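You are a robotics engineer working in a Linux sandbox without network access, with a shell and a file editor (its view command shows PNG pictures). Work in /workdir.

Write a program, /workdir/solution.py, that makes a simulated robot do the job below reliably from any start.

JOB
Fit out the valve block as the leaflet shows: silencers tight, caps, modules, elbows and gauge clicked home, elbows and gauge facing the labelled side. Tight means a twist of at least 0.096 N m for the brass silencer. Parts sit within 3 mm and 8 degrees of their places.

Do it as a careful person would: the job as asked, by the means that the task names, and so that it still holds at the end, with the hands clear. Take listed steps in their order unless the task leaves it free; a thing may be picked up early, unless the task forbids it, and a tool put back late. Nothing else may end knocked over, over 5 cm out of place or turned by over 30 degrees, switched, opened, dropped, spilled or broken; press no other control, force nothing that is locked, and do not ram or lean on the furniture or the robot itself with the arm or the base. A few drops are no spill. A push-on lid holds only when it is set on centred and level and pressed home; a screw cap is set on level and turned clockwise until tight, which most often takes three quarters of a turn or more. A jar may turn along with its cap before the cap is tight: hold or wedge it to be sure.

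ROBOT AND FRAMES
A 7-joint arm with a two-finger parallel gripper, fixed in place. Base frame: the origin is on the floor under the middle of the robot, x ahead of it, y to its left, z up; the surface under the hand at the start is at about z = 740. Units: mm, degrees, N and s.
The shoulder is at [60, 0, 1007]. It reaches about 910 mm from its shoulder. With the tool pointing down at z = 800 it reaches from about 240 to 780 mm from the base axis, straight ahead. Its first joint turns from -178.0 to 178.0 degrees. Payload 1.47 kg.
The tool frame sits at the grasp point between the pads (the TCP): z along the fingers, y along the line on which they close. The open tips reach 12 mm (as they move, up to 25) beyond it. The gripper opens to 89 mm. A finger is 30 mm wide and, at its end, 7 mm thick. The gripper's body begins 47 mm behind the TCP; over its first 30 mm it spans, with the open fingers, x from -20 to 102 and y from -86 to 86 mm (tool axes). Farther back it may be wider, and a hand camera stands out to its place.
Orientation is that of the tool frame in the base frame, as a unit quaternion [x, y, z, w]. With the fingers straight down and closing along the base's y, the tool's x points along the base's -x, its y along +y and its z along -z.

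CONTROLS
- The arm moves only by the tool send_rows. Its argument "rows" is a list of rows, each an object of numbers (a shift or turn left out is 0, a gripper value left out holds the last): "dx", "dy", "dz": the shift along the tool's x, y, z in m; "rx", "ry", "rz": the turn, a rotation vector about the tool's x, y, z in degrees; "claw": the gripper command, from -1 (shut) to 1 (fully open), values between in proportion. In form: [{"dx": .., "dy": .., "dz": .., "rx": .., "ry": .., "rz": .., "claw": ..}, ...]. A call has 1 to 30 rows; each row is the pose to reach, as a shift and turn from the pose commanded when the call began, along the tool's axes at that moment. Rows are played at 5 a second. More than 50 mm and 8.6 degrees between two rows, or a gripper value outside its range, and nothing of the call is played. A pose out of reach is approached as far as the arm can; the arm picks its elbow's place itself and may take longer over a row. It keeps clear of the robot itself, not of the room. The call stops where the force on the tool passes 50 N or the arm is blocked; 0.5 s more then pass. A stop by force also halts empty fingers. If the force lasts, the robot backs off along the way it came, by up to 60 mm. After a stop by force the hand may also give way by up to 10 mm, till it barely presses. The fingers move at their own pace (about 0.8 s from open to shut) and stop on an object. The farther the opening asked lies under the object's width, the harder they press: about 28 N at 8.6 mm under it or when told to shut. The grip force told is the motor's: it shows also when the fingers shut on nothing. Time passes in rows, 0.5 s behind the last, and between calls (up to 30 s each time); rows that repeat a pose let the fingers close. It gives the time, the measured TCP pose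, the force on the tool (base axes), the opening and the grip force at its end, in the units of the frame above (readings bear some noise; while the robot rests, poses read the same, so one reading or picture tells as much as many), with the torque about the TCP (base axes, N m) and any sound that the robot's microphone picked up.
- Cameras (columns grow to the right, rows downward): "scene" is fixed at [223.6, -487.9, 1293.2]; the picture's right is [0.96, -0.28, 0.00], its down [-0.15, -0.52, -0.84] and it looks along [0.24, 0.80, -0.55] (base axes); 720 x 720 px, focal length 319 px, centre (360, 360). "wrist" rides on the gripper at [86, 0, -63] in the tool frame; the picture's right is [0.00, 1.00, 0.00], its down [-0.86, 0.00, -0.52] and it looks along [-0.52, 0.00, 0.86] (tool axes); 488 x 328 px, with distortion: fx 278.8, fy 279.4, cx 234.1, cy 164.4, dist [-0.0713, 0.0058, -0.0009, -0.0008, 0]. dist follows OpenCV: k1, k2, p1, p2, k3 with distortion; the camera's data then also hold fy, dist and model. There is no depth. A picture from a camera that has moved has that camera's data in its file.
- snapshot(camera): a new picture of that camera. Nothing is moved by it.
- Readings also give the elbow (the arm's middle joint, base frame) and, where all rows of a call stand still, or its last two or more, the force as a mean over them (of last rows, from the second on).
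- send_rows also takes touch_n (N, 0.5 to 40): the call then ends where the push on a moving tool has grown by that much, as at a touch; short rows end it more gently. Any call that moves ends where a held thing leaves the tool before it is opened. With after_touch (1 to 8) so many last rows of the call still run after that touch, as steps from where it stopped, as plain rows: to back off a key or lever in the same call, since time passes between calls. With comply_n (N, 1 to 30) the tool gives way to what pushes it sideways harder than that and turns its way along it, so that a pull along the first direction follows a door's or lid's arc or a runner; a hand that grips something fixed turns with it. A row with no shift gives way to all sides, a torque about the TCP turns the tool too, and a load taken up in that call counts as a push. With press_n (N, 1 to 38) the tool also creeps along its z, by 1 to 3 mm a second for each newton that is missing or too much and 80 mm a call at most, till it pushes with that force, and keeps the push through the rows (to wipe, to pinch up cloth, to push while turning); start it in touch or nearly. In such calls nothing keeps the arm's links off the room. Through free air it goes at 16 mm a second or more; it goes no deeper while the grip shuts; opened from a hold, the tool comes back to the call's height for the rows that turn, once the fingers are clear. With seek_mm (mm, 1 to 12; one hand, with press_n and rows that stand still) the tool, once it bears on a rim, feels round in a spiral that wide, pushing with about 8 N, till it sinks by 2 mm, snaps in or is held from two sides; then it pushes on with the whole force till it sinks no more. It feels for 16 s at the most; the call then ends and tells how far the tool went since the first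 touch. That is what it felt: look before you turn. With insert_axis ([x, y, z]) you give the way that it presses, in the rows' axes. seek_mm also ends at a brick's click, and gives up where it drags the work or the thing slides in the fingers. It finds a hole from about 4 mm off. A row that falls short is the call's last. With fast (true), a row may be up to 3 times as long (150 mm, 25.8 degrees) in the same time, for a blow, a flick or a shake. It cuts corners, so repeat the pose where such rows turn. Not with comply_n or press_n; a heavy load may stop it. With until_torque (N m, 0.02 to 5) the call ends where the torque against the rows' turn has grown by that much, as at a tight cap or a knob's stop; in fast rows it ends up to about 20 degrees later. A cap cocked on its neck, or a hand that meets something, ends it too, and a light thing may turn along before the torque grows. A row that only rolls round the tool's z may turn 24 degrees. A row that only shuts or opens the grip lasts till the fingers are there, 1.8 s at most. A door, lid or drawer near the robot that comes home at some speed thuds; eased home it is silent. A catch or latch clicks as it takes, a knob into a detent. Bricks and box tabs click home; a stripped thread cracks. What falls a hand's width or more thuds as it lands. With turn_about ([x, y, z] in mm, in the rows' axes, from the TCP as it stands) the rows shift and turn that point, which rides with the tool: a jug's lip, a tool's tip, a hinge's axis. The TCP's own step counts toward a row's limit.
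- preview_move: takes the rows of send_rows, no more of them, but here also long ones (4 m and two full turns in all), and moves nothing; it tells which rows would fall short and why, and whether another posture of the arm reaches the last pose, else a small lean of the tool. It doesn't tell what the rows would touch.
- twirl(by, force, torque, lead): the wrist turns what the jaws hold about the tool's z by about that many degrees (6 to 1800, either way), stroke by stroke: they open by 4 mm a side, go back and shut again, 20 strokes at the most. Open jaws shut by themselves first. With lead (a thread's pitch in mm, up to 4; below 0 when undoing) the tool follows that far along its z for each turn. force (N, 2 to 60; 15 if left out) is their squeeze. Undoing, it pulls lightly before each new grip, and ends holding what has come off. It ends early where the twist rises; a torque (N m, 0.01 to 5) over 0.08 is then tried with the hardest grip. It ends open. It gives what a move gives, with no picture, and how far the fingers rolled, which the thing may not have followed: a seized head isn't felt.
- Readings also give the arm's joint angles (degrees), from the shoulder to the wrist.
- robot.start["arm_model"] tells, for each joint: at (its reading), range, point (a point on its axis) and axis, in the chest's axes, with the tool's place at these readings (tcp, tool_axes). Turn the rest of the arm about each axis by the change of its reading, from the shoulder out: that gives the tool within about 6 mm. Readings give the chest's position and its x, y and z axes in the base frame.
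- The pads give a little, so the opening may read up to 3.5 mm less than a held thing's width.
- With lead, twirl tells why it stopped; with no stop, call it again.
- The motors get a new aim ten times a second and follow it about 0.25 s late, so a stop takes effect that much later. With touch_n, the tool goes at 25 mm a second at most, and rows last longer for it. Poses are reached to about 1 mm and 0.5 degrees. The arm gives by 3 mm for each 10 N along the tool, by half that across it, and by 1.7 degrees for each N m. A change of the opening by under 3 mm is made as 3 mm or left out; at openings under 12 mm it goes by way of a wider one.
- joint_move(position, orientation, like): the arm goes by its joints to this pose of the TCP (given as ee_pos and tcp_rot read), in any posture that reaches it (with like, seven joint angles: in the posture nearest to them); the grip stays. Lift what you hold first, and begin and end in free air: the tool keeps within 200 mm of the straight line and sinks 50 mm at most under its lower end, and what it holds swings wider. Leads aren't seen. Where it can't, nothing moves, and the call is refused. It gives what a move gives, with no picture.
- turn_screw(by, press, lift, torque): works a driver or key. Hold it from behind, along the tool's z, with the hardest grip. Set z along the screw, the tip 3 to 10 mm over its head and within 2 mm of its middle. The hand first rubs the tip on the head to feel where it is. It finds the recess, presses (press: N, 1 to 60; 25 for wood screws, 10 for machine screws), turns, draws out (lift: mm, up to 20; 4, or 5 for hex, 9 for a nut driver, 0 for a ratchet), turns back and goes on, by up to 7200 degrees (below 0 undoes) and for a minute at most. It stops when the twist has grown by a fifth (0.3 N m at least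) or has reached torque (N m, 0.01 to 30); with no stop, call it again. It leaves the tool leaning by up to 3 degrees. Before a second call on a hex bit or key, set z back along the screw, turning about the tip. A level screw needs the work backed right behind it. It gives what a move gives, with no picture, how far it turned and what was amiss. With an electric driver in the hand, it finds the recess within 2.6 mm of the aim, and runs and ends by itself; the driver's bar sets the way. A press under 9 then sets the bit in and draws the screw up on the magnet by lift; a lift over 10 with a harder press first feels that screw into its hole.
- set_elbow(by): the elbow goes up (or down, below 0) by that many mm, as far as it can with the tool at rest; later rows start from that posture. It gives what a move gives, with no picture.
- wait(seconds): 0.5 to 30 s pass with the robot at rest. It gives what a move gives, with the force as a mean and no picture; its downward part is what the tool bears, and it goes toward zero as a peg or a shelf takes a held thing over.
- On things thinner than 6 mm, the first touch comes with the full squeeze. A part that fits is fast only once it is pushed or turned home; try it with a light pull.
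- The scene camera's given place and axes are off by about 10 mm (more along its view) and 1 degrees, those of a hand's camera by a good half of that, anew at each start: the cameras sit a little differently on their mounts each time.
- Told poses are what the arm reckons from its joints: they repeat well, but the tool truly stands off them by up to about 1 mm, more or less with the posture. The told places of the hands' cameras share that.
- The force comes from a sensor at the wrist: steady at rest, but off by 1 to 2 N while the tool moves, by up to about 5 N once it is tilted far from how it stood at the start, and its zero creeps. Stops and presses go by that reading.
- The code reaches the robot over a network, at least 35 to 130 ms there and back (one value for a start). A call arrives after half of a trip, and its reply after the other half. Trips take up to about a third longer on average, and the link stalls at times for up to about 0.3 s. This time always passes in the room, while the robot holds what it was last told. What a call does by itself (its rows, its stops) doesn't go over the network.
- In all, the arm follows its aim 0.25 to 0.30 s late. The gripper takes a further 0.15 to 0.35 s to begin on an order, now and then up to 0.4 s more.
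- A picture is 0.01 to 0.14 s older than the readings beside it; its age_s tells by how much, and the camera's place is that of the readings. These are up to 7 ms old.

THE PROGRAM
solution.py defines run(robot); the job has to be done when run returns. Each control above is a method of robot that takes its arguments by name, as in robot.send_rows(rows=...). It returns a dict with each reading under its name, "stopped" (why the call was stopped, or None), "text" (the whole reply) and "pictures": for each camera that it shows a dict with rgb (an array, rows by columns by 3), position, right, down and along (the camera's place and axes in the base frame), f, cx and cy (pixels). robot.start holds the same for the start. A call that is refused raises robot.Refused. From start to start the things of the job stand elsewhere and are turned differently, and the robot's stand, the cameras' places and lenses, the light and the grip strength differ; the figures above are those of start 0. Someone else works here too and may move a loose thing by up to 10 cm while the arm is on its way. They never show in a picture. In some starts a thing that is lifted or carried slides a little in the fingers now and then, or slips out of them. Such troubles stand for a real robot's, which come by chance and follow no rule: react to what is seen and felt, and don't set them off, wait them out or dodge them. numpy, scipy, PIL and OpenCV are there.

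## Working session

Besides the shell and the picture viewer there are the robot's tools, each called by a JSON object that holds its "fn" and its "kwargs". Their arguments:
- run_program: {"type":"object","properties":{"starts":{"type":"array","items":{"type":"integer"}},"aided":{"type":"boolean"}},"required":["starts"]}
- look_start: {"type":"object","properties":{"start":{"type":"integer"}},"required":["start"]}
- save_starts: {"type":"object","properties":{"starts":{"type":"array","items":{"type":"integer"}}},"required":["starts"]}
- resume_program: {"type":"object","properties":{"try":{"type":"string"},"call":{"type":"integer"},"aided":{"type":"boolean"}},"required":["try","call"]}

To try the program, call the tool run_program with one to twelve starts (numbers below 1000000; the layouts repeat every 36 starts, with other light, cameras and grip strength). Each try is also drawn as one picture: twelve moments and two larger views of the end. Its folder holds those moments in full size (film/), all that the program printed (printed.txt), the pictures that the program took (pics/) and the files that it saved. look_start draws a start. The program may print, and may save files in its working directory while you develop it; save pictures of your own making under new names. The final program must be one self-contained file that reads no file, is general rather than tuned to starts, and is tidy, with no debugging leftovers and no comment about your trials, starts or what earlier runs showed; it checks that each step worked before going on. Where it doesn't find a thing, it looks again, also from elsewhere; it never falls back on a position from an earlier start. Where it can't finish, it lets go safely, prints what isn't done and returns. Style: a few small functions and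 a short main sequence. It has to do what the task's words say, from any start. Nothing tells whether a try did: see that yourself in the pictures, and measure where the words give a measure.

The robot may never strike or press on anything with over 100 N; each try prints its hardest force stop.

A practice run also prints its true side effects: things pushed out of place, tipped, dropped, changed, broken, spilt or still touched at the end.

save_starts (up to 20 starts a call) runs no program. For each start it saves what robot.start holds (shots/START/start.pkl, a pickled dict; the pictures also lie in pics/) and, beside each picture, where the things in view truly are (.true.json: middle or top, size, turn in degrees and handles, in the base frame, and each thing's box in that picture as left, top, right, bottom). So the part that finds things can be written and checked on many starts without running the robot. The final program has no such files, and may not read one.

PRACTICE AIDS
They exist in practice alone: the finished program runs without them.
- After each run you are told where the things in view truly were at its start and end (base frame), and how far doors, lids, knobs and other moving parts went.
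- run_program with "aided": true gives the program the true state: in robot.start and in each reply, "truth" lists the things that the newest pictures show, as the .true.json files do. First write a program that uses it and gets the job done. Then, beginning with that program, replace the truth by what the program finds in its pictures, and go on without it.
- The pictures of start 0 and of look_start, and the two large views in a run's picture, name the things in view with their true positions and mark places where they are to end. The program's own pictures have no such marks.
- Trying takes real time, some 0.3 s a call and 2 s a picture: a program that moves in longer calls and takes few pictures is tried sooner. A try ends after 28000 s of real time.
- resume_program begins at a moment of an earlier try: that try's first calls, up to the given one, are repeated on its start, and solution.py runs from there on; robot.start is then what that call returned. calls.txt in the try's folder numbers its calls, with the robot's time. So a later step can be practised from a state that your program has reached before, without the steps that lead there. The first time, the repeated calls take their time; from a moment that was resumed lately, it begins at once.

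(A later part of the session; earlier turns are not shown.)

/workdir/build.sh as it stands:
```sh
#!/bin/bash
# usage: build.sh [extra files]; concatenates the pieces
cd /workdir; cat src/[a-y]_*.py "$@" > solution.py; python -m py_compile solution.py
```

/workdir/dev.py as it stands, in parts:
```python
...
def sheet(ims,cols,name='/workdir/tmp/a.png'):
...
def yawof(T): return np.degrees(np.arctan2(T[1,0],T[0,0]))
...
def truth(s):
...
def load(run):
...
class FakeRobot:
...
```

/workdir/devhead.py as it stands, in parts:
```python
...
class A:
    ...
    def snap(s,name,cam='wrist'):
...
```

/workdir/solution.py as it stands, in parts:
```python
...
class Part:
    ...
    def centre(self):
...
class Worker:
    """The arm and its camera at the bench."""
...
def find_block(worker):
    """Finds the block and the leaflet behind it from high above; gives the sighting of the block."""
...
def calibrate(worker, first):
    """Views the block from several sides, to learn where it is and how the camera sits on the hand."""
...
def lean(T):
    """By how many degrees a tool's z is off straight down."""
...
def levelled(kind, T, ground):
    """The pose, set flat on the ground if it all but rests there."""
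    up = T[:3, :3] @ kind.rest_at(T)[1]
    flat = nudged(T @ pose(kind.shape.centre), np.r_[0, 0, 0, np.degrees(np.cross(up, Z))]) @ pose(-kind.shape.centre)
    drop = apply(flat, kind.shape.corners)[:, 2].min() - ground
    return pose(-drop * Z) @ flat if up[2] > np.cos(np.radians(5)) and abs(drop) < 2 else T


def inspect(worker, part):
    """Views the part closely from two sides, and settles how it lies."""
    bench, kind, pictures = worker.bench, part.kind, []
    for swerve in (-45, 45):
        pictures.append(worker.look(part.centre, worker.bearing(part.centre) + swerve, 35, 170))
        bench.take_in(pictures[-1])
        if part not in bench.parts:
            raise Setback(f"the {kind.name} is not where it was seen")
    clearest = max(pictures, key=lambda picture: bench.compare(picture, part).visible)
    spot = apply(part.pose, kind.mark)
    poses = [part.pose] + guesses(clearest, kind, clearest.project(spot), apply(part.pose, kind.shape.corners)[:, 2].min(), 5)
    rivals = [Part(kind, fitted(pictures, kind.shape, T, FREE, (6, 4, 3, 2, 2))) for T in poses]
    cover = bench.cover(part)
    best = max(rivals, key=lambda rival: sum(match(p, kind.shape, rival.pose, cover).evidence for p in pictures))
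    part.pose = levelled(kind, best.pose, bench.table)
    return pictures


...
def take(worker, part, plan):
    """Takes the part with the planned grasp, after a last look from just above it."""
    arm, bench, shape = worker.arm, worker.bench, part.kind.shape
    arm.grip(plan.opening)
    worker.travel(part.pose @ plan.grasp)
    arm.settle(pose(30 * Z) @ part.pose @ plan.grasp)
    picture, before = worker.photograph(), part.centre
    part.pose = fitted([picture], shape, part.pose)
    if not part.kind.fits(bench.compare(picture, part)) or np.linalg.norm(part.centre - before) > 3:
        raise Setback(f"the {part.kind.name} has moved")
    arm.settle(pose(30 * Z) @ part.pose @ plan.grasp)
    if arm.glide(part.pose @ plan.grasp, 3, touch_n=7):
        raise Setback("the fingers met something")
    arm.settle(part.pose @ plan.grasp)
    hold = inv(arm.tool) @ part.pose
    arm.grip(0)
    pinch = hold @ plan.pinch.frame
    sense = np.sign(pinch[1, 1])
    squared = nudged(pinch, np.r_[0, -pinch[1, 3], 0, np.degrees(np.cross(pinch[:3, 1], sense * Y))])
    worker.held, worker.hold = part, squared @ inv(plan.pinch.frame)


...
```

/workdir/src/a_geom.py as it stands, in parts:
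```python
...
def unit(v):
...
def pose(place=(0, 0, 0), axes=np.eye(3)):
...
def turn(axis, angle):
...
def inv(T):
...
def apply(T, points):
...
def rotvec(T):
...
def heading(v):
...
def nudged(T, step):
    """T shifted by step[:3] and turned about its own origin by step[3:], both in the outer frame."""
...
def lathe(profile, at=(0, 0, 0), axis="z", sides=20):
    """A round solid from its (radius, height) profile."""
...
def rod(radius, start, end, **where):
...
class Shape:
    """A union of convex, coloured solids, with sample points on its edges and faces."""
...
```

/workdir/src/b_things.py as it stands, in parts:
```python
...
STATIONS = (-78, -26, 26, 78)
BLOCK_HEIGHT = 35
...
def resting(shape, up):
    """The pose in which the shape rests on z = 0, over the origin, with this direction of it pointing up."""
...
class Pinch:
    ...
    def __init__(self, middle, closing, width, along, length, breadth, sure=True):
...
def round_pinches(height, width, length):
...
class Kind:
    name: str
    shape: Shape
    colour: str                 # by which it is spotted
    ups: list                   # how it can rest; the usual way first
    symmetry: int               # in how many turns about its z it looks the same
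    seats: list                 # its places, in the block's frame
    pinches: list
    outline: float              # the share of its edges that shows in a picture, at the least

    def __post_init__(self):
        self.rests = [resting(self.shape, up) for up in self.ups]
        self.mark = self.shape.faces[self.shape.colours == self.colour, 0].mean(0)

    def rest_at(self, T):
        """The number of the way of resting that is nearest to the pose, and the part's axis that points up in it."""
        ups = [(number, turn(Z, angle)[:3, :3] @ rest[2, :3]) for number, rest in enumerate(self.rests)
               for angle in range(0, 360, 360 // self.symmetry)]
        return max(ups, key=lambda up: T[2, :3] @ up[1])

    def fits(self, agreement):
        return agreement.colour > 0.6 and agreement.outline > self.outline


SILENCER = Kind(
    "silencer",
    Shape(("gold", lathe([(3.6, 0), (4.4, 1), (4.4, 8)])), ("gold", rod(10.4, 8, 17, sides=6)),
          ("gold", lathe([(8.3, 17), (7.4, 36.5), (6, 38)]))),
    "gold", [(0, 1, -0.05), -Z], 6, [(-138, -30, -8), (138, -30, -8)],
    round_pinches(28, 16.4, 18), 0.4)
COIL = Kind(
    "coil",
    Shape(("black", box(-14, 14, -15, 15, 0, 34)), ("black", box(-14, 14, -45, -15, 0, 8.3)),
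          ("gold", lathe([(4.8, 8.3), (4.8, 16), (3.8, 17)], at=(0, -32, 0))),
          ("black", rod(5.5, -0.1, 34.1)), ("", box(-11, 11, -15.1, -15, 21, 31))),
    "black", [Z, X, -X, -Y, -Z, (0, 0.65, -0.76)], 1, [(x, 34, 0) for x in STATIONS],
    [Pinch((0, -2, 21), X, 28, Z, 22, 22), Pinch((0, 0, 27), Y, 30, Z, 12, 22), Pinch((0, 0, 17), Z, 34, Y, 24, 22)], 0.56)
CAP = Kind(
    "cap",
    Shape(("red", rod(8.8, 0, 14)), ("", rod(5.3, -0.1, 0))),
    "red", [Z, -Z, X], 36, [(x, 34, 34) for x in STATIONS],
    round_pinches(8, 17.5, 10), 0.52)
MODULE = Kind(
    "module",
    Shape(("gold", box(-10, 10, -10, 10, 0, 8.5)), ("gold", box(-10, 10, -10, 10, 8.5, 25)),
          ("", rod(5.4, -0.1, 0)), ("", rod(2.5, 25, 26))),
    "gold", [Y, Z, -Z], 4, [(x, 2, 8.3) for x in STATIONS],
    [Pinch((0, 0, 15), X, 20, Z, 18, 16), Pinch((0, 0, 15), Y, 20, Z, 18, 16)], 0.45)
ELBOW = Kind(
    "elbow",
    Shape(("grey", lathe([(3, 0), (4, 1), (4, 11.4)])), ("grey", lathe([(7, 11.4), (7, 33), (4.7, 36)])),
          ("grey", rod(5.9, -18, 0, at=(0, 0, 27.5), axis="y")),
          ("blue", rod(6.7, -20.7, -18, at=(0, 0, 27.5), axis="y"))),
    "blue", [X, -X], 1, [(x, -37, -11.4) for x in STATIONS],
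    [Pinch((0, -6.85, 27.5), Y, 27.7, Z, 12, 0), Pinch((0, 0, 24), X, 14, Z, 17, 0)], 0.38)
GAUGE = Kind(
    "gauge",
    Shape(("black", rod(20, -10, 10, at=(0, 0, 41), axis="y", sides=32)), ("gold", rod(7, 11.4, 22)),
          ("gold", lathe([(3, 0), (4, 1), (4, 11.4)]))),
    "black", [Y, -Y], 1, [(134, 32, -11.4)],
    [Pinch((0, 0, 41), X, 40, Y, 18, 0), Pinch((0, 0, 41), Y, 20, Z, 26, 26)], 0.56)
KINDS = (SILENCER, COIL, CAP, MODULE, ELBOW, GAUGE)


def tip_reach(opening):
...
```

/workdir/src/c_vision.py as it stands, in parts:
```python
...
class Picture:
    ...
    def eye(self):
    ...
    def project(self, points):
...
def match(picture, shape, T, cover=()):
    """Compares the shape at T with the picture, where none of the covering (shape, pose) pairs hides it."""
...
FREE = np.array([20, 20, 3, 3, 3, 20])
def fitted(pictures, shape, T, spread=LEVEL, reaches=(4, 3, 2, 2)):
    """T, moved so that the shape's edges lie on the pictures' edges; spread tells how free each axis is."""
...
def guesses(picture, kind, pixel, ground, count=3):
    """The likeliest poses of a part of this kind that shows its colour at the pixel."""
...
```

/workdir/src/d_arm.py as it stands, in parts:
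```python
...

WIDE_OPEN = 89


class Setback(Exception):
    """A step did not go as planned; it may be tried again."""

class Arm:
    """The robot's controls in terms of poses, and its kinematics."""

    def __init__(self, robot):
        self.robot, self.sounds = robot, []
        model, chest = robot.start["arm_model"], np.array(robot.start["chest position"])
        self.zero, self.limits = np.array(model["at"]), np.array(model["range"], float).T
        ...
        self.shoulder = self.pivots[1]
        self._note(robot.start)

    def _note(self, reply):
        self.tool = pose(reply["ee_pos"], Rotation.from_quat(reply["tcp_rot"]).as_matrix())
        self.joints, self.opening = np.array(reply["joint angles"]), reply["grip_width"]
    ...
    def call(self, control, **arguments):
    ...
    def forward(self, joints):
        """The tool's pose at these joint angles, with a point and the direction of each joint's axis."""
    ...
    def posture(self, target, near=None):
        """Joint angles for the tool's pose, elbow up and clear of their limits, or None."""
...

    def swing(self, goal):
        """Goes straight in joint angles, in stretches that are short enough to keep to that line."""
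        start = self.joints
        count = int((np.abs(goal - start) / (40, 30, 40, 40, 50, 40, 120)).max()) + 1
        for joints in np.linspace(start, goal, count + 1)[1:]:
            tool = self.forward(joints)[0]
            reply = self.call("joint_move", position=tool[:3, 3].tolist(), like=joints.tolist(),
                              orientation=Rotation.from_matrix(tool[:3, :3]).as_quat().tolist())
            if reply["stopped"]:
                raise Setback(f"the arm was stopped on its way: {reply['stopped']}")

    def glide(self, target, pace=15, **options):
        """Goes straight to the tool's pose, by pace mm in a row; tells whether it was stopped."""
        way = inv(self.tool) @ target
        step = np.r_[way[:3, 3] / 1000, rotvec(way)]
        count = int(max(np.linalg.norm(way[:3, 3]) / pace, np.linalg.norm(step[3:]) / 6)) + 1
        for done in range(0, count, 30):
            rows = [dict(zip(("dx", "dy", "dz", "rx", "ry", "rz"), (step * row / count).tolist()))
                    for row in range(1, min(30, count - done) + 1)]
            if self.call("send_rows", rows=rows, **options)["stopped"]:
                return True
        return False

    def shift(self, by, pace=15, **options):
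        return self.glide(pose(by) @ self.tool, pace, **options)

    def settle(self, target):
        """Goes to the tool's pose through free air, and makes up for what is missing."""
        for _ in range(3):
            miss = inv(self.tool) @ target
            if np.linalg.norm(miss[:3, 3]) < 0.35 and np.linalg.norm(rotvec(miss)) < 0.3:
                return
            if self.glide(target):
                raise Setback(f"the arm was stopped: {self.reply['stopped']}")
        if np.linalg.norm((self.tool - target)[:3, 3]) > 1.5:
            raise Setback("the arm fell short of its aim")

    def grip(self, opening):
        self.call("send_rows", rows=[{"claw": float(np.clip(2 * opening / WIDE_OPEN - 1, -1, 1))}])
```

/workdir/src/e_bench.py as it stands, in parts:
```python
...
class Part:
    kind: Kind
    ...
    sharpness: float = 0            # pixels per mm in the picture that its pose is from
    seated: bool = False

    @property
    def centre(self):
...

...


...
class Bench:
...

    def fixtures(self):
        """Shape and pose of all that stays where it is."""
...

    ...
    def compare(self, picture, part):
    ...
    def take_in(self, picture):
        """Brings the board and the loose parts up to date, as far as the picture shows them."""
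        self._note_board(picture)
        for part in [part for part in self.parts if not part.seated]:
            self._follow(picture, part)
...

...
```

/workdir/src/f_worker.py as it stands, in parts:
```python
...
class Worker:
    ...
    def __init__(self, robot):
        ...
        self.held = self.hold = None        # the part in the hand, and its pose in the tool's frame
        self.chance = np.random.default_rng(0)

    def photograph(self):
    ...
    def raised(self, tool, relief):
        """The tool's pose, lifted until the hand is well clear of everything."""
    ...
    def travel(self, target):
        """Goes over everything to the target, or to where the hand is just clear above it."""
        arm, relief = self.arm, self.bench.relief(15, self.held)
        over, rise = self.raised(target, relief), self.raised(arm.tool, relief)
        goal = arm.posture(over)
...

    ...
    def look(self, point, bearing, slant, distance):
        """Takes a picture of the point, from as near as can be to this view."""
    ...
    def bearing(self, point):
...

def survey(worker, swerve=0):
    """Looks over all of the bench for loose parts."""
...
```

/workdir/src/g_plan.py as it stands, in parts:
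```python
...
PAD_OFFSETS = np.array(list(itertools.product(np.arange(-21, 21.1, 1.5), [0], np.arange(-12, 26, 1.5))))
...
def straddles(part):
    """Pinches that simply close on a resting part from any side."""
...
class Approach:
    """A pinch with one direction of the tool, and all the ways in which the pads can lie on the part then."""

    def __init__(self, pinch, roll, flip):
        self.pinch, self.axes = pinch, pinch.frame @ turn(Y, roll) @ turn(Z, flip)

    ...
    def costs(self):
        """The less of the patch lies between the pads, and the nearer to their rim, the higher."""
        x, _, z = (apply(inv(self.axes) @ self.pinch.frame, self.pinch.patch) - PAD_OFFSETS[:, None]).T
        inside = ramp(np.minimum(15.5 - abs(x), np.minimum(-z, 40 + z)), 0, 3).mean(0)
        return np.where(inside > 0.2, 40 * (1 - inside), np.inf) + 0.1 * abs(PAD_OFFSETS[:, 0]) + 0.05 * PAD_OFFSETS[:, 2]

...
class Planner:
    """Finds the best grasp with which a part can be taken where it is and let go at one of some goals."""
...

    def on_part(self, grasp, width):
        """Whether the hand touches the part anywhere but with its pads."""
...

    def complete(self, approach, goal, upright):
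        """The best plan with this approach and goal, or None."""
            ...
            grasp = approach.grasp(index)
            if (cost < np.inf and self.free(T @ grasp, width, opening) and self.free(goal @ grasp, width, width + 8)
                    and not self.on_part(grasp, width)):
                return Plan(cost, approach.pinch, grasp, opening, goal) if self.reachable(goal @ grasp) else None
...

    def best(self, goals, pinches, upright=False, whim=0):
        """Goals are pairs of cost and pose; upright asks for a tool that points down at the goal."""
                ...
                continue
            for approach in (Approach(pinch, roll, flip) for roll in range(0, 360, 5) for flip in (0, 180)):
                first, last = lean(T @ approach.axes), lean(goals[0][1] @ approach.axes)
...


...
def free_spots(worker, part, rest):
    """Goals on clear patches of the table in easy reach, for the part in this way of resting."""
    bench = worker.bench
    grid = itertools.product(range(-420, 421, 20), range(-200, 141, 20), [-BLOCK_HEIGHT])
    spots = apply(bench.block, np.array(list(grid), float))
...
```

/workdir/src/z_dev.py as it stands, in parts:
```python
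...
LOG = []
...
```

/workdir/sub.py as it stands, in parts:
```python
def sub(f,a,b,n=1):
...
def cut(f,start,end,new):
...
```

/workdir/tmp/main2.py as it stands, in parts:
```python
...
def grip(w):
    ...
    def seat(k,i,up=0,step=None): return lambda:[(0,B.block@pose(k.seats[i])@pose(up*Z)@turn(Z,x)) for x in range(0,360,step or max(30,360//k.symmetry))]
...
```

{"fn": "run_program", "kwargs": {"starts": [2]}}

```text
start 2: the program ran to its end; ended at 43 s after 35 calls; force stops 0; side effects: none; picture: runs/013_start2/film.png
truly, at the start (base frame, mm): valve coil middle [462.0, 92.0, 757.0], turned -61.0 degrees; valve coil middle [576.0, -77.0, 757.0], turned 104.0 degrees; valve coil middle [588.0, 322.0, 757.0], turned 101.0 degrees; valve coil middle [380.0, 365.0, 757.0], turned -146.0 degrees; brass silencer middle [257.0, -277.0, 749.0], turned -178.0 degrees; brass silencer middle [291.0, -387.0, 749.0], turned 126.0 degrees; coil cap middle [455.0, 272.0, 747.0], turned 59.0 degrees; coil cap middle [359.0, 119.0, 747.0], turned -9.0 degrees; coil cap middle [314.0, -29.0, 747.0], turned 26.0 degrees; coil cap middle [354.0, 61.0, 747.0], turned 26.0 degrees; indicator module middle [252.0, 156.0, 750.0], turned -55.0 degrees; indicator module middle [426.0, 163.0, 750.0], turned 64.0 degrees; indicator module middle [321.0, -85.0, 750.0], turned 138.0 degrees; indicator module middle [646.0, 127.0, 750.0], turned 66.0 degrees; air elbow middle [641.0, -386.0, 747.0], turned 44.0 degrees; air elbow middle [331.0, -218.0, 747.0], turned 111.0 degrees
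truly, at the end (base frame, mm): valve coil middle [462.0, 92.0, 757.0], turned -61.0 degrees; valve coil middle [576.0, -77.0, 757.0], turned 104.0 degrees; valve coil middle [588.0, 322.0, 757.0], turned 101.0 degrees; valve coil middle [380.0, 365.0, 757.0], turned -146.0 degrees; brass silencer middle [257.0, -277.0, 749.0], turned -178.0 degrees; brass silencer middle [291.0, -387.0, 749.0], turned 126.0 degrees; coil cap middle [455.0, 272.0, 747.0], turned 59.0 degrees; coil cap middle [359.0, 119.0, 747.0], turned -9.0 degrees; coil cap middle [314.0, -29.0, 747.0], turned 26.0 degrees; coil cap middle [354.0, 61.0, 747.0], turned 26.0 degrees; indicator module middle [252.0, 156.0, 750.0], turned -55.0 degrees; indicator module middle [426.0, 163.0, 750.0], turned 64.0 degrees; indicator module middle [321.0, -85.0, 750.0], turned 138.0 degrees; indicator module middle [646.0, 127.0, 750.0], turned 66.0 degrees; air elbow middle [641.0, -386.0, 747.0], turned 44.0 degrees; air elbow middle [331.0, -218.0, 747.0], turned 111.0 degrees
jm 2.6 [ 0.1 -0.1 -0.2] [0. 0. 0.]
[0. 0. 0.] n1 h0 {} 3.3 [ 0.1 -0.1 -0.1] [0. 0. 0.]
[0. 0. 0.] n1 h0 {} 4.1 [ 0.1 -0.1 -0.1] [0. 0. 0.]
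[0. 0. 0.] n1 h0 {} 4.9 [ 0.1 -0.1 -0.1] [0. 0. 0.]
[0. 0. 0.] n1 h0 {} 5.7 [ 0.1 -0.1 -0.1] [0. 0. 0.]
wait 6.7 [ 0.1 -0.1 -0.1] [0. 0. 0.]
wait 7.7 [ 0.1 -0.1 -0.1] [0. 0. 0.]
[0.2 0.  0. ] n1 h0 {} 8.5 [-0.1 -0.1 -0.1] [0. 0. 0.]
[0.2 0.  0. ] n1 h0 {} 9.3 [-0.3 -0.1 -0.1] [0. 0. 0.]
[0.2 0.  0. ] n1 h0 {} 10.0 [-0.5 -0.1 -0.1] [0. 0. 0.]
[0.2 0.  0. ] n1 h0 {} 10.8 [-0.7 -0.1 -0.1] [0. 0. 0.]
[0.2 0.  0. ] n1 h0 {} 11.6 [ 0.  -0.6 -0.2] [0. 0. 0.]
[0.   0.   0.01] n1 h0 {} 12.3 [-0.1  -0.5  -0.21] [0. 0. 0.]
[0.   0.   0.01] n1 h0 {} 13.1 [-0.1  -0.5  -0.22] [0. 0. 0.]
[0.   0.   0.01] n1 h0 {} 13.9 [-0.1  -0.5  -0.23] [0. 0. 0.]
[0.   0.   0.01] n1 h0 {} 14.7 [-0.1  -0.5  -0.24] [0. 0. 0.]
[0. 0. 5.] n2 h3 {} 16.2 [ 0.3  -0.2  -0.64] [0. 0. 0.]
[0. 0. 5.] n2 h3 {} 17.8 [ 0.5  -0.4   0.06] [0. 0. 0.]
[0. 0. 5.] n2 h3 {} 19.4 [-0.2  -0.1   0.16] [0. 0. 0.]
[0. 0. 5.] n2 h3 {} 20.9 [0.   0.6  0.36] [0. 0. 0.]
[ 0.  0. -5.] n5 h0 {} 22.5 [-0.3  -0.2  -0.34] [0. 0. 0.]
[ 0.  0. -5.] n5 h0 {} 24.1 [ 0.2  -0.3  -0.04] [0.11 0.   0.  ]
[ 0.  0. -5.] n5 h0 {} 25.7 [0.4  0.1  0.36] [0. 0. 0.]
[ 0.  0. -5.] n5 h0 {} 27.2 [ 0.   -0.1  -0.24] [0.11 0.   0.  ]
[0. 0. 5.] n5 h0 {'touch_n': 5} 28.8 [ 0.1  -0.3   0.36] [0. 0. 0.]
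[0. 0. 5.] n5 h0 {'touch_n': 5} 30.4 [ 0.   -0.3  -0.44] [0. 0. 0.]
[0. 0. 5.] n5 h0 {'touch_n': 5} 31.9 [ 0.5  -0.2  -0.44] [0. 0. 0.]
[0. 0. 5.] n5 h0 {'touch_n': 5} 33.5 [-0.3  -0.6  -0.04] [0. 0. 0.]
grip 35.1 [-0.2  -0.6  -0.04] [0. 0. 0.]
grip 36.2 [-0.2  -0.6  -0.04] [0. 0. 0.]
grip 37.4 [-0.2  -0.6  -0.04] [0. 0. 0.]
[ 0.  0. -1.] n1 h6 {} 39.4 [ 0.   -0.6  -0.24] [0. 0. 0.]
[ 0.  0. -1.] n1 h6 {} 41.4 [ 0.   -0.4  -0.34] [0. 0. 0.]
[ 0.  0. -1.] n1 h6 {} 43.3 [-0.1  -0.4  -0.14] [0. 0. 0.]
```

```bash
cd /workdir; cat > tmp/c2.py <<'E'
exec(open('/workdir/dev.py').read())
B=pickle.load(open('tmp/blocks.pkl','rb'))
allp=[]
for s,(m,b,l) in sorted(B.items()):
    a=Arm(FakeRobot(s))
    seats=np.array([q for k in KINDS for q in k.seats],float)
    r=np.linalg.norm((apply(b,seats)-a.shoulder)[:,:2],axis=1)
    ok=[a.posture(b@pose(q)@pose((0,0,h))@turn(Y,180)@turn(Z,90)) is not None for q in seats for h in (50,130)]
    P=np.array([apply(inv(b),np.array(t['centre'],float)) for t in truth(s) if any(k in t['name'] for k in ('silencer','coil','module','elbow','gauge'))])
    allp.append(P)
    print(s,'yaw %.0f'%yawof(b),'sh',apply(inv(b),a.shoulder)[:3].round(),'seat r %.0f..%.0f'%(r.min(),r.max()),all(ok),'x %.0f..%.0f y %.0f..%.0f'%(P[:,0].min(),P[:,0].max(),P[:,1].min(),P[:,1].max()),len(P))
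P=np.vstack(allp); im=np.zeros((400,750,3),np.uint8)
for p in P: cv2.circle(im,(int(p[0]/2+375),int(200-p[1]/2)),2,(0,255,0),-1)
cv2.rectangle(im,(375-80,200-27),(375+80,227),(255,255,255)); cv2.rectangle(im,(375-210,130),(375+210,300),(0,0,255))
sheet([im],1)
E
python3 tmp/c2.py; awk '$1>467 && $1<476' runs/012_start2/trace.txt | cut -c1-260; grep "stopped in row" runs/012_start2/trace.txt | head -1 | cut -c150-
```

```text
0 yaw -46 sh [ -58. -495.  230.] seat r 459..561 True x -411..298 y -204..197 16
2 yaw -90 sh [-155. -380.  231.] seat r 351..503 True x -517..235 y -187..206 16
3 yaw -45 sh [ -10. -603.  232.] seat r 566..651 True x -418..439 y -221..114 16
4 yaw -45 sh [  -8. -548.  233.] seat r 512..597 True x -428..441 y -207..80 16
5 yaw -90 sh [ 253. -428.  232.] seat r 414..568 True x -461..456 y -189..212 16
6 yaw -90 sh [-206. -388.  233.] seat r 364..540 True x -485..419 y -231..113 16
7 yaw -90 sh [ -98. -426.  232.] seat r 390..514 True x -529..365 y -206..159 16
8 yaw -90 sh [ -96. -572.  231.] seat r 535..646 True x -491..208 y -195..144 16
9 yaw -45 sh [-117. -505.  234.] seat r 470..593 True x -463..443 y -204..146 15
11 yaw -90 sh [ 189. -471.  232.] seat r 444..572 True x -377..401 y -206..192 16
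12 yaw -45 sh [  39. -486.  230.] seat r 450..533 True x -467..494 y -195..150 16
16 yaw -91 sh [ -42. -531.  232.] seat r 495..590 True x -468..311 y -230..127 16
17 yaw -45 sh [  43. -496.  233.] seat r 460..544 True x -415..513 y -173..163 16
19 yaw -90 sh [ -51. -373.  231.] seat r 337..445 True x -467..154 y -196..226 16
467.5 p59 pushed send_rows {'press_n': 26, 'insert_axis': [-0.0, -0.0028288486545963794, 0.9999959987996401], 'n': 8, 'last': []} [396.5, -176.6, 810.0] F [-10.5, 5.3, 26.1] T [0.17, 0.28, 0.03] w 27.7 27.8  
469.6 p59 pushed send_rows {'press_n': 34, 'insert_axis': [-0.0, -0.0028288486545963794, 0.9999959987996401], 'n': 8, 'last': []} [396.2, -177.3, 804.7] F [-12.8, 5.4, 32.0] T [0.1, 0.18, 0.0] w 27.4 27.9  ['heard: snap']
470.6 p59 shift send_rows {'n': 2, 'last': [-0.0, 0.0, -0.5, 0.0, 0.0, 0.0]} [396.2, -177.3, 804.7] F [-12.0, 5.5, 30.4] T [0.11, 0.16, -0.04] w 27.4 28.4  
472.2 p59 let_go send_rows {'n': 1, 'last': [-0.2]} [396.1, -177.3, 804.7] F [-0.1, 0.0, 0.1] T [-0.01, -0.02, -0.01] w 36.0 0.0  
473.4 p59 shift send_rows {'n': 3, 'last': [-0.1, 0.2, -35.0, 0.0, 0.0, 0.0]} [395.4, -176.7, 826.8] F [-0.2, -0.1, 0.3] T [0.01, -0.01, -0.01] w 36.0 0.1  
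474.9 p59 show send_rows {'n': 1, 'last': [1.0]} [395.9, -176.8, 826.8] F [-0.1, 0.0, 0.2] T [-0.01, 0.0, -0.01] w 88.6 0.2  
.01] w 15.8 27.9 stopped in row 11: the force on the tool changed by as much as was asked; the commanded pose now lies on the row's line, as far along as the tool got ["stopped in row 11: the force on the tool changed by as much as was asked; the commanded pose now lies on the row's line, as far along as the tool got"]
```

View /workdir/tmp/a.png

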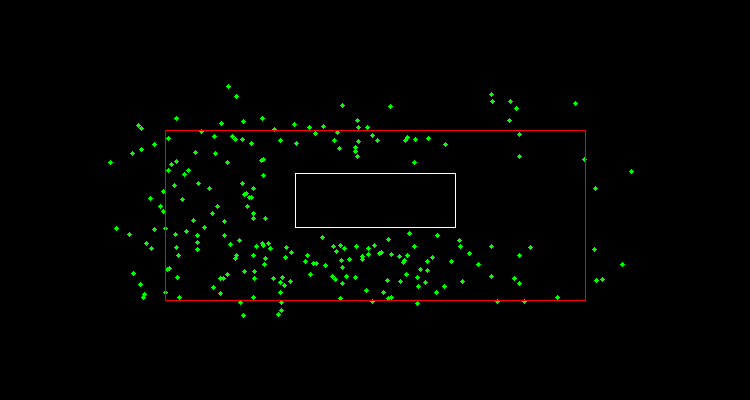

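```bash
cd /workdir; cat sub.py; cat > tmp/e1.py <<'E'
from sub import *
# ---- arm
sub('d','''        self.robot, self.sounds = robot, []''','''        self.robot = robot''')
sub('d','''        self._note(robot.start)

''','''        self._note(robot.start)
        self.aim = self.tool                # the commanded pose, from which rows count

''')
cut('d','    def swing(self, goal):','    def grip(self, opening):','''    def swing(self, goal):
        """Goes straight in joint angles, in stretches that are short enough to keep to that line."""
        start = self.joints
        count = int((np.abs(goal - start) / (40, 30, 40, 40, 50, 40, 120)).max()) + 1
        for joints in np.linspace(start, goal, count + 1)[1:]:
            tool = self.forward(joints)[0]
            stopped = self.call("joint_move", position=tool[:3, 3].tolist(), like=joints.tolist(),
                                orientation=Rotation.from_matrix(tool[:3, :3]).as_quat().tolist())["stopped"]
            self.aim = self.tool if stopped else tool
            if stopped:
                raise Setback(f"the arm was stopped on its way: {stopped}")

    def glide(self, target, pace=15, **options):
        """Goes straight to the tool's pose, by pace mm in a row; tells whether a touch that was asked for ended it."""
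        start, way = self.aim, inv(self.aim) @ target
        length = np.linalg.norm(way[:3, 3])
        count = int(max(length / pace, np.linalg.norm(rotvec(way)) / 6)) + 1
        step = np.r_[way[:3, 3], rotvec(way)] / count
        for done in range(0, count, 30):
            rows = np.outer(range(1, min(30, count - done) + 1), step)
            names = ("dx", "dy", "dz", "rx", "ry", "rz")
            stopped = self.call("send_rows", rows=[dict(zip(names, (row / (1e3, 1e3, 1e3, 1, 1, 1)).tolist())) for row in rows],
                                **options)["stopped"]
            self.aim = self.aim @ nudged(np.eye(4), rows[-1])
            if stopped and "as much as was asked" in stopped:
                share = apply(inv(start), self.tool[:3, 3]) @ way[:3, 3] / length ** 2
                self.aim = start @ nudged(np.eye(4), share * count * step)
                return True
            if stopped:
                self.aim = self.tool
                raise Setback(f"the arm was stopped: {stopped}")
        return False

    def shift(self, by, pace=15, **options):
        return self.glide(pose(by) @ self.aim, pace, **options)

    def reach(self, target):
        """Goes straight to the tool's pose through free air."""
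        self.glide(target)
        if np.linalg.norm((self.tool - target)[:3, 3]) > 2.5:
            raise Setback("the arm fell short of its aim")

    def push(self, depth, force):
        """Pushes straight down, yielding to side loads, until it has sunk by the depth, bears the force or hears a snap.

        Then it eases off; it tells whether it heard the snap.
        """
        free, floor = self.force, self.tool[2, 3] - depth
        for _ in range(int(depth + force / 2) + 3):
            load = self.force - free
            self.shift(np.r_[GIVE / 2 * load[:2], -1.3])
            snapped = "snap" in self.reply["text"]
            if snapped or self.tool[2, 3] < floor or (self.force - free)[2] > force:
                break
        self.glide(pose(self.tool[:3, 3], self.aim[:3, :3]))
        return snapped

    def lower(self, height, force):
        """Goes straight down to this height of the TCP; tells whether it got there with less than the force."""
        while self.shift((height - self.aim[2, 3]) * Z, 1.5, touch_n=4):
            touched = self.tool[2, 3]
            if touched < height + 1.5:
                break
            self.push(2, force)
            if self.tool[2, 3] > touched - 1.5:
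                return False
        return True

''')
sub('d','WIDE_OPEN = 89\n','WIDE_OPEN = 89\nGIVE = 0.3                          # mm for each N along the tool\n')
sub('f','''        over, rise = self.raised(target, relief), self.raised(arm.tool, relief)''','''        over, rise = self.raised(target, relief), self.raised(arm.aim, relief)''')
# ---- things
sub('b','''    Shape(("black", rod(20, -10, 10, at=(0, 0, 41), axis="y", sides=32)), ("gold", rod(7, 11.4, 22)),
          ("gold", lathe([(3, 0), (4, 1), (4, 11.4)]))),
    "black", [Y, -Y], 1,''','''    Shape(("black", rod(20, -10, 10, at=(0, 0, 41), axis="y", sides=32)), ("gold", rod(7, 11.4, 22)),
          ("gold", lathe([(3, 0), (4, 1), (4, 11.4)])), ("", rod(18, -10.1, -10, at=(0, 0, 41), axis="y", sides=32))),
    "black", [Y, -Y, (0.91, 0, 0.41), (-0.91, 0, 0.41)], 1,''')
sub('b','[(x, 34, 0) for x in STATIONS]','[(x, 34, 1) for x in STATIONS]')
sub('b','"red", [Z, -Z, X], 36, [(x, 34, 34) for x in STATIONS]','"red", [Z, X, -Z], 36, [(x, 34, 35) for x in STATIONS]')
sub('b','[(x, 2, 8.3) for x in STATIONS]','[(x, 2, 10) for x in STATIONS]')
sub('b','''    outline: float              # the share of its edges that shows in a picture, at the least
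''','''    outline: float              # the share of its edges that shows in a picture, at the least
    stroke: float               # how high over its seat it is when it meets the port, the stem or the pin
    perch: float                # and when it has gone in as far as it does without force
''')
sub('b','round_pinches(28, 16.4, 18), 0.4)','round_pinches(28, 16.4, 18), outline=0.4, stroke=8, perch=5.5)')
sub('b','Y, 24, 22)], 0.56)','Y, 24, 22)],\n    outline=0.56, stroke=43.5, perch=0)')
sub('b','round_pinches(8, 17.5, 10), 0.52)','round_pinches(8, 17.5, 10), outline=0.52, stroke=9.5, perch=6)')
sub('b','Z, 18, 16)], 0.45)','Z, 18, 16)], outline=0.45, stroke=8, perch=5)')
sub('b','Z, 17, 0)], 0.38)','Z, 17, 0)], outline=0.38, stroke=11.4, perch=4)')
sub('b','Z, 26, 26)], 0.56)','Z, 26, 26)], outline=0.56, stroke=11.4, perch=4)')
sub('b','KINDS = (SILENCER, COIL, CAP, MODULE, ELBOW, GAUGE)\n','KINDS = (SILENCER, COIL, CAP, MODULE, ELBOW, GAUGE)\nPLUGS = (SILENCER, ELBOW, GAUGE)        # these can stand in their ports, but not on the table\n')
# ---- planner
sub('g','''    def __init__(self, pinch, roll, flip):
        self.pinch, self.axes = pinch, pinch.frame @ turn(Y, roll) @ turn(Z, flip)''','''    def __init__(self, shape, pinch, roll, flip):
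        self.shape, self.pinch, self.axes = shape, pinch, pinch.frame @ turn(Y, roll) @ turn(Z, flip)''')
sub('g','''        """The less of the patch lies between the pads, and the nearer to their rim, the higher."""
''','''        """The less of the patch lies between the pads, the higher; they may not touch what is wider than it."""
''')
sub('g','''        return np.where(inside > 0.2, 40''','''        corners = apply(inv(self.axes), self.shape.corners)
        x, _, z = (corners[abs(corners[:, 1]) > self.pinch.width / 2 + 0.6] - PAD_OFFSETS[:, None]).T
        blocked = ((abs(x) < 17) & (z < 1.5)).any(0)
        return np.where((inside > 0.2) & ~blocked, 40''')
cut('g','    def on_part(self','    def complete(','')
sub('g','''            if (cost < np.inf and self.free(T @ grasp, width, opening) and self.free(goal @ grasp, width, width + 8)
                    and not self.on_part(grasp, width)):''','''            if cost < np.inf and self.free(T @ grasp, width, opening) and self.free(goal @ grasp, width, width + 8):''')
sub('g','Approach(pinch, roll, flip) for','Approach(self.part.kind.shape, pinch, roll, flip) for')
sub('g','range(-420, 421, 20), range(-200, 141, 20)','range(-400, 401, 20), range(-170, 131, 20)')
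E
python3 tmp/e1.py
cat > src/h_handle.py <<'E'


# ---------------------------------------------------------------- taking and putting down

IN_GRIP = np.array([1.5, 0.3, 1.5, 0.3, 3, 0.3])        # how freely a held part moves, in the tool's axes


def levelled(kind, T, ground):
    """The pose, set flat on the ground if it all but rests there."""
    up = T[:3, :3] @ kind.rest_at(T)[1]
    flat = nudged(T @ pose(kind.shape.centre), np.r_[0, 0, 0, np.degrees(np.cross(up, Z))]) @ pose(-kind.shape.centre)
    drop = apply(flat, kind.shape.corners)[:, 2].min() - ground
    return pose(-drop * Z) @ flat if up[2] > np.cos(np.radians(5)) and drop < 3.5 else T


def likeliest(bench, part, poses, pictures):
    """Of these poses of the part, each fitted to the pictures, the one that agrees best with them."""
    shape, cover = part.kind.shape, bench.cover(part)
    poses = [fitted(pictures, shape, T, FREE, (6, 4, 3, 2, 2)) for T in poses]
    return max(poses, key=lambda T: sum(match(picture, shape, T, cover).evidence for picture in pictures))


def inspect(worker, part):
    """Views the part closely from two sides, and settles how it lies."""
    bench, kind, pictures = worker.bench, part.kind, []
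    for swerve in (-45, 45):
        pictures.append(worker.look(part.centre, worker.bearing(part.centre) + swerve, 35, 170))
        bench.take_in(pictures[-1])
        if part not in bench.parts:
            raise Setback(f"the {kind.name} is not where it was seen")
    clearest = max(pictures, key=lambda picture: bench.compare(picture, part).visible)
    spot, ground = apply(part.pose, kind.mark), apply(part.pose, kind.shape.corners)[:, 2].min()
    poses = [part.pose] + guesses(clearest, kind, clearest.project(spot), ground, 5)
    part.pose = levelled(kind, likeliest(bench, part, poses, pictures), bench.table)


def check_grip(worker):
    """Looks how the held part sits between the pads now."""
    picture, shape = worker.photograph(), worker.held.kind.shape
    picture.camera = worker.told_camera @ worker.mount
    known, back = worker.hold @ pose(shape.centre), pose(-shape.centre)
    sight = unit(known[:3, 3] - picture.eye)
    tried = [nudged(known, np.r_[slide * np.cross(sight, Y), angle * Y]) @ back
             for slide in range(-8, 9, 2) for angle in range(-24, 25, 8)]
    seen = fitted([picture], shape, max(tried, key=lambda T: match(picture, shape, T).evidence), IN_GRIP)
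    moved = (seen @ pose(shape.centre) - known)[:3, 3]
    worker.hold = pose(-(moved @ sight) * sight) @ seen         # one picture tells little along the line of sight


def grasp(worker, part, plan):
    """Comes down over the part and closes on it."""
    arm = worker.arm
    if arm.glide(part.pose @ plan.grasp, 3, touch_n=7):
        raise Setback("the fingers met something")
    hold = inv(arm.tool) @ part.pose
    arm.grip(0)
    if abs(arm.opening - plan.pinch.width) > (2.5 if plan.pinch.sure else 0.5 * plan.pinch.width):
        raise Setback(f"the fingers did not close on the {part.kind.name} as planned")
    pinch = hold @ plan.pinch.frame
    squared = nudged(pinch, np.r_[0, -pinch[1, 3], 0, np.degrees(np.cross(pinch[:3, 1], np.sign(pinch[1, 1]) * Y))])
    worker.held, worker.hold, worker.taken_at = part, squared @ inv(plan.pinch.frame), arm.aim


def hover(worker, part, plan):
    worker.arm.grip(plan.opening)
    worker.travel(part.pose @ plan.grasp)
    worker.arm.reach(pose(30 * Z) @ part.pose @ plan.grasp)


def take(worker, part, plan):
    """Takes a loose part with the planned grasp, after a last look from just above it."""
    hover(worker, part, plan)
    picture, before = worker.photograph(), part.centre
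    part.pose = fitted([picture], part.kind.shape, part.pose)
    if not part.kind.fits(worker.bench.compare(picture, part)) or np.linalg.norm(part.centre - before) > 3.5:
        raise Setback(f"the {part.kind.name} has moved")
    worker.arm.reach(pose(30 * Z) @ part.pose @ plan.grasp)
    grasp(worker, part, plan)


def carry(worker, plan, height):
    """Brings the held part to this height over its goal; gives the tool's pose that sets it on the goal."""
    worker.travel(pose(height * Z) @ plan.goal @ inv(worker.hold))
    if plan.pinch.sure:
        check_grip(worker)
    tool = plan.goal @ inv(worker.hold)
    worker.arm.reach(pose(height * Z) @ tool)
    return tool


def let_go(worker):
    arm = worker.arm
    worker.held.pose, worker.held.sharpness = arm.tool @ worker.hold, 0
    arm.grip(arm.opening + 8)
    worker.held = worker.hold = None
    arm.shift(35 * Z)


def put_down(worker, plan):
    part, tool = worker.held, carry(worker, plan, 8)
    worker.arm.lower(tool[2, 3] - 3, 5)
    if worker.arm.tool[2, 3] > tool[2, 3] + 7:
        raise Setback("the place is not free")
    let_go(worker)
    part.pose = levelled(part.kind, part.pose, worker.bench.table)


def rearrange(worker, wanted, whim):
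    """Sets the part, or else a neighbour that is in the way, on a free spot, as upright as can be."""
    def distance(part):
        return np.linalg.norm(part.centre - wanted.centre)

    for part in sorted((part for part in worker.bench.loose() if distance(part) < 110), key=distance):
        if part is not wanted:
            inspect(worker, part)
        kind, planner = part.kind, Planner(worker, part)
        now, up = kind.rest_at(part.pose)
        for number in sorted(range(len(kind.rests)), key=lambda number: kind.ups[number][2] < 1):
            spots = free_spots(worker, part, resting(kind.shape, up) if number == now else kind.rests[number])
            plan = planner.best(spots, kind.pinches + (straddles(part) if number == now else []), whim=whim)
            if plan:
                take(worker, part, plan)
                return put_down(worker, plan)
    raise Setback(f"there is no way to take the {wanted.kind.name}")


def recover(worker):
    """Leaves the hand empty and in free air; what it still holds goes back to where it was taken."""
    arm, bench, part = worker.arm, worker.bench, worker.held
    if part and arm.opening > 8:
        with suppress(Setback):
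            worker.travel(worker.taken_at)
            arm.lower(worker.taken_at[2, 3], 5)
    with suppress(Setback):
        if part and arm.opening > 8:
            return let_go(worker)
        below = np.r_[arm.tool[:2, 3], bench.table]
        worker.held = worker.hold = None
        arm.grip(max(arm.opening, 12) + 8)
        if part:                                    # it has slipped out
            bench.parts.remove(part)
            look_around(worker, below)
E
cat > src/i_fit.py <<'E'


# ---------------------------------------------------------------- fitting

TWIST = 0.13                        # N m
PITCH = 1.5
FEELERS = [(0, 0), (1.5, 0), (-1.5, 0), (0, 1.5), (0, -1.5), (3, 0), (-3, 0)]       # along and across the pads


def search(worker, kind):
    """The loose part of this kind that is handiest; looks over the bench again while there is none."""
    for swerve in (0, 50, -50, 100, None):
        parts = [part for part in worker.bench.loose() if part.kind is kind]
        if parts:
            return min(parts, key=lambda part: np.linalg.norm(part.centre - worker.arm.tool[:3, 3]) + 150 * part.trouble)
        if swerve is not None:
            survey(worker, swerve, kind)
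    raise Missing(f"no loose {kind.name} is to be seen")


def turns(kind):
    """The turns about its axis in which a part is as good as in its seat."""
    return range(0, 360, max(30, 360 // kind.symmetry))


def seat_goals(kind, seat):
    """The poses, with their costs, in which a part may be set into its seat."""
    perch = seat @ pose(kind.perch * Z if kind in PLUGS else (0, 0, 0))
    if kind in (ELBOW, GAUGE):
        return [(abs(yaw) / 10, perch @ turn(Z, yaw)) for yaw in sorted(range(-75, 76, 15), key=abs)]
    return [(0, perch @ turn(Z, yaw)) for yaw in turns(kind)]


def insert(worker, plan, seat):
    """Sets the held part into its port, or on its stem or pin, and feels round for it if it bears on a rim."""
    arm, kind = worker.arm, worker.held.kind
    plan.goal = pose((0, 0, seat[2, 3] - plan.goal[2, 3])) @ plan.goal
    tool = carry(worker, plan, kind.stroke + 5)
    across = unit(tool[:3, 1] * (1, 1, 0))
    for along, aside in FEELERS:
        arm.reach(pose(along * np.cross(across, Z) + aside * across + (kind.stroke + 5) * Z) @ tool)
        arm.lower(tool[2, 3] + kind.perch - 1, 9)
        if arm.tool[2, 3] < tool[2, 3] + kind.perch + 2:
            return
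        arm.shift((tool[2, 3] + kind.stroke + 5 - arm.aim[2, 3]) * Z, 5)
    raise Setback(f"the {kind.name} does not go in")


def bring(worker, kind, seat, whim):
    """Brings a loose part into the seat, by way of the table if it has to be turned up or fetched from afar."""
    for _ in range(6):
        part = search(worker, kind)
        part.trouble += 1
        inspect(worker, part)
        plan = Planner(worker, part).best(seat_goals(kind, seat), kind.pinches, kind not in PLUGS, whim)
        if plan:
            take(worker, part, plan)
            insert(worker, plan, seat)
            part.seated = True
            return part
        rearrange(worker, part, whim)
        part.trouble = 0
    raise Setback(f"no {kind.name} can be brought to its seat")


def regrip(worker, part, seat):
    """Takes a part that stands in its seat from straight above, and turns it the right way round."""
    arm, kind = worker.arm, part.kind
    yaw = heading((inv(seat) @ part.pose)[:3, 0])
    wrong = min(((yaw - right + 180) % 360 - 180 for right in turns(kind)), key=abs) if kind.symmetry < 6 else 0
    part.pose = pose((*seat[:2, 3], part.pose[2, 3]), (seat @ turn(Z, yaw))[:3, :3])
    plan = Planner(worker, part).best([(0, seat @ turn(Z, yaw - wrong))], kind.pinches, upright=True)
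    if plan is None:
        raise Setback(f"there is no way to take the {kind.name} in its seat")
    hover(worker, part, plan)
    grasp(worker, part, plan)
    steps = int(abs(wrong) / 20 + 0.95)
    for _ in range(steps):
        arm.glide(seat @ turn(Z, -wrong / steps) @ inv(seat) @ arm.aim)


def screw(worker, seat):
    arm = worker.arm
    for _ in range(4):
        reply = arm.call("twirl", by=900, force=25, torque=TWIST, lead=PITCH)
        arm.aim = arm.tool
        if "twist" in reply["text"]:
            return True
    return False


def fasten(worker, part, seat):
    """Screws or presses the part home; tells whether it was felt or heard to be so."""
    arm, kind = worker.arm, part.kind
    if worker.held and kind in PLUGS:
        let_go(worker)
    if not worker.held:
        regrip(worker, part, seat)
    height = (arm.tool @ worker.hold - seat)[2, 3]
    if kind is SILENCER:
        arm.push(height, 3)
        home = screw(worker, seat)
    elif kind is COIL:
        arm.push(height + 3, 6)
        home = True
    else:
        home = arm.push(height + 4, 36)
    let_go(worker)
    return home


def occupant(worker, kind, seat):
    """The part that two close views show in the seat, however deep and however turned; else None."""
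    bench = worker.bench
    part = Part(kind, seat, seated=True)
    bench.parts = [other for other in bench.parts
                   if other.kind is not kind or np.linalg.norm((other.centre - part.centre)[:2]) > 22]
    relief_stand_in = Part(kind, seat @ pose(kind.stroke * Z), seated=True)
    bench.parts.append(relief_stand_in)
    try:
        pictures = [worker.look(part.centre, heading(seat[:3, 1]) + swerve, 40, 170) for swerve in (-40, 40)]
    finally:
        bench.parts.remove(relief_stand_in)
    tried = [seat @ pose(up * Z) @ turn(Z, yaw) for up in np.arange(0, kind.stroke, 3) for yaw in range(0, 360 // kind.symmetry, 12)]
    tried.sort(key=lambda T: -sum(match(picture, kind.shape, T, bench.cover(part)).evidence for picture in pictures))
    part.pose = likeliest(bench, part, tried[:3], pictures)
    if not any(kind.fits(bench.compare(picture, part)) for picture in pictures):
        return None
    bench.parts.append(part)
    return part


def sits(part, seat):
    """Whether the part is in its place."""
    way = inv(seat) @ part.pose
    step = 360 / part.kind.symmetry
    askew = 0 if part.kind.symmetry >= 6 else abs((heading(way[:3, 0]) + step / 2) % step - step / 2)
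    return np.linalg.norm((inv(seat) @ part.pose @ pose(part.kind.shape.centre))[:3, 3] - part.kind.shape.centre) < 3 and askew < 6


def fit(worker, kind, seat):
    """Fits a part of this kind into the seat, and tries again after each setback; tells whether it is home."""
    part, reached = None, False
    for attempt in range(10):
        try:
            part = part or bring(worker, kind, seat, 4 * attempt)
            home = fasten(worker, part, seat)
            part = occupant(worker, kind, seat)
            if home and part and sits(part, seat):
                return True
            print(f"The {kind.name} is not home yet.")
        except Missing as lack:
            print(f"Giving up: {lack}.")
            return False
        except Setback as setback:
            print(f"Trying again: {setback}.")
            recover(worker)
            part = next((part for part in worker.bench.parts if part.kind is kind and part.seated
                         and np.linalg.norm((part.pose - seat)[:2, 3]) < 10), None)
    return False
E
cat > tmp/e2.py <<'E'
from sub import *
sub('d','''class Arm:''','''class Missing(Setback):
    """A thing is nowhere to be found."""


class Arm:''')
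sub('e','''    seated: bool = False
''','''    seated: bool = False
    trouble: int = 0                # how often it was tried in vain
''')
sub('e','''    def fixtures(self):''','''    def loose(self):
        return [part for part in self.parts if not part.seated]

    def fixtures(self):''')
sub('e','for part in [part for part in self.parts if not part.seated]:','for part in self.loose():')
sub('f','''        self.chance =''','''        self.taken_at = None                # the tool's pose where it took that part
        self.chance =''')
cut('f','def survey(worker',None,'''def survey(worker, swerve=0, wanted=None):
    """Looks over all of the bench for loose parts, or until it has one of the wanted kind."""
    bench = worker.bench
    for row, y in enumerate((-200, -30, 140)):
        for x in (-450, -150, 150, 450)[::(-1) ** row]:
            point = apply(bench.block, np.array([x, y, -BLOCK_HEIGHT]))
            with suppress(Setback):
                bench.take_in(worker.look(point, heading(bench.block[:3, 1]) + swerve, 10, 290))
            if any(part.kind is wanted for part in bench.loose()):
                return


def look_around(worker, point):
    for swerve in (-40, 40):
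        worker.bench.take_in(worker.look(point, worker.bearing(point) + swerve, 20, 220))
''')
E
python3 tmp/e2.py
```

```text
def sub(f,a,b,n=1):
    import glob
    f=glob.glob('/workdir/src/'+f+'_*.py')[0] if len(f)==1 else f
    s=open(f).read(); assert a in s,(f,a); open(f,'w').write(s.replace(a,b) if n==0 else s.replace(a,b,n))
def cut(f,start,end,new):
    import glob
    f=glob.glob('/workdir/src/'+f+'_*.py')[0]
    s=open(f).read(); i=s.index(start); j=len(s) if end is None else s.index(end,i+1); open(f,'w').write(s[:i]+new+s[j:])
```

```bash
cd /workdir; python3 - <<'E'
s=open('src/z_dev.py').read()
i=s.index('# EVENTS') if '# EVENTS' in s else len(s)
s=s[:i]+'''# EVENTS
WK=[]
_init=Worker.__init__
def init(self,robot): _init(self,robot); WK.append(self)
Worker.__init__=init
def ev(*a):
    with open('events.txt','a') as f: print('%.0f p%d'%(WK[0].arm.reply['t'],len(LOG)),*a,file=f)
_print=print
def print(*a,**k):
    if 'file' not in k: ev('PRINT',*a)
    _print(*a,**k)
def inblock(T):
    b=inv(WK[0].bench.block)@T; return '%s %s'%(b[:3,3].round(1),rotvec(b).round(1))
def heldat():
    w=WK[0]; return (inblock(w.arm.tool@w.hold) if w.hold is not None else 'tcp '+inblock(w.arm.tool))+' w%.1f'%w.arm.opening
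def wrap(owner,name,after,before=None):
    f=globals()[name] if owner is None else getattr(owner,name)
    def g(*a,**k):
        b=before(*a,**k) if before else None; t=time.process_time()
        r=f(*a,**k); ev(name,after(r,b,*a,**k),*(['(%.0fs)'%(time.process_time()-t)] if name=='best' else [])); return r
    if owner is None: globals()[name]=g
    else: setattr(owner,name,g)
wrap(None,'calibrate',lambda r,b,w,*a:(w.bench.block[:3,3],heading(w.bench.block[:3,0]).round(2),w.mount[:3,3]))
wrap(None,'survey',lambda r,b,w,*a:[sum(p.kind is k for p in w.bench.loose()) for k in KINDS])
wrap(None,'look_around',lambda r,b,w,*a:[sum(p.kind is k for p in w.bench.loose()) for k in KINDS])
wrap(None,'inspect',lambda r,b,w,p:'%s %s up %s yaw %.0f'%(p.kind.name,p.centre.round(1),p.pose[2,:3],heading(p.pose[:3,0])))
wrap(Planner,'best',lambda r,b,s,*a,**k:r and 'cost %.0f w%.1f open %.0f sure %d lean %.0f %.0f goal %s'%(r.cost,r.pinch.width,r.opening,r.pinch.sure,lean(s.part.pose@r.grasp),lean(r.goal@r.grasp),inblock(r.goal)))
wrap(None,'grasp',lambda r,b,*a:heldat())
def _d(r,b,w):
    c=pose(w.held.kind.shape.centre); return '%s %s'%((w.hold@c-b@c)[:3,3],rotvec(w.hold@inv(b)).round(1))
wrap(None,'check_grip',_d,lambda w:w.hold)
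wrap(Arm,'lower',lambda r,b,*a:'%s %s'%(r,heldat()))
wrap(Arm,'push',lambda r,b,s,*a:'%s %s %s'%(np.round(a,1),r,heldat()))
wrap(None,'screw',lambda r,b,w,*a:'%s %s'%(r,heldat()))
wrap(None,'occupant',lambda r,b,w,k,seat:r and '%s %s'%((inv(seat)@r.pose)[:3,3],rotvec(inv(seat)@r.pose).round(1)))
wrap(None,'fit',lambda r,b,w,k,seat:'======== %s %s'%(k.name,r))
'''
open('src/z_dev.py','w').write(s)
E
cat > tmp/main4.py <<'E'
def run(robot):
    w = Worker(robot)
    calibrate(w, find_block(w)); survey(w)
    for kind in KINDS:
        try: fit(w, kind, w.bench.block @ pose(kind.seats[-1]))
        except Exception: ev(traceback.format_exc()); recover(w)
E
./build.sh src/z_dev.py tmp/main4.py; python3 -m pyflakes solution.py 2>&1 | head; python3 -c "
import solution"
```

```text
python3.13: No module named pyflakes
```

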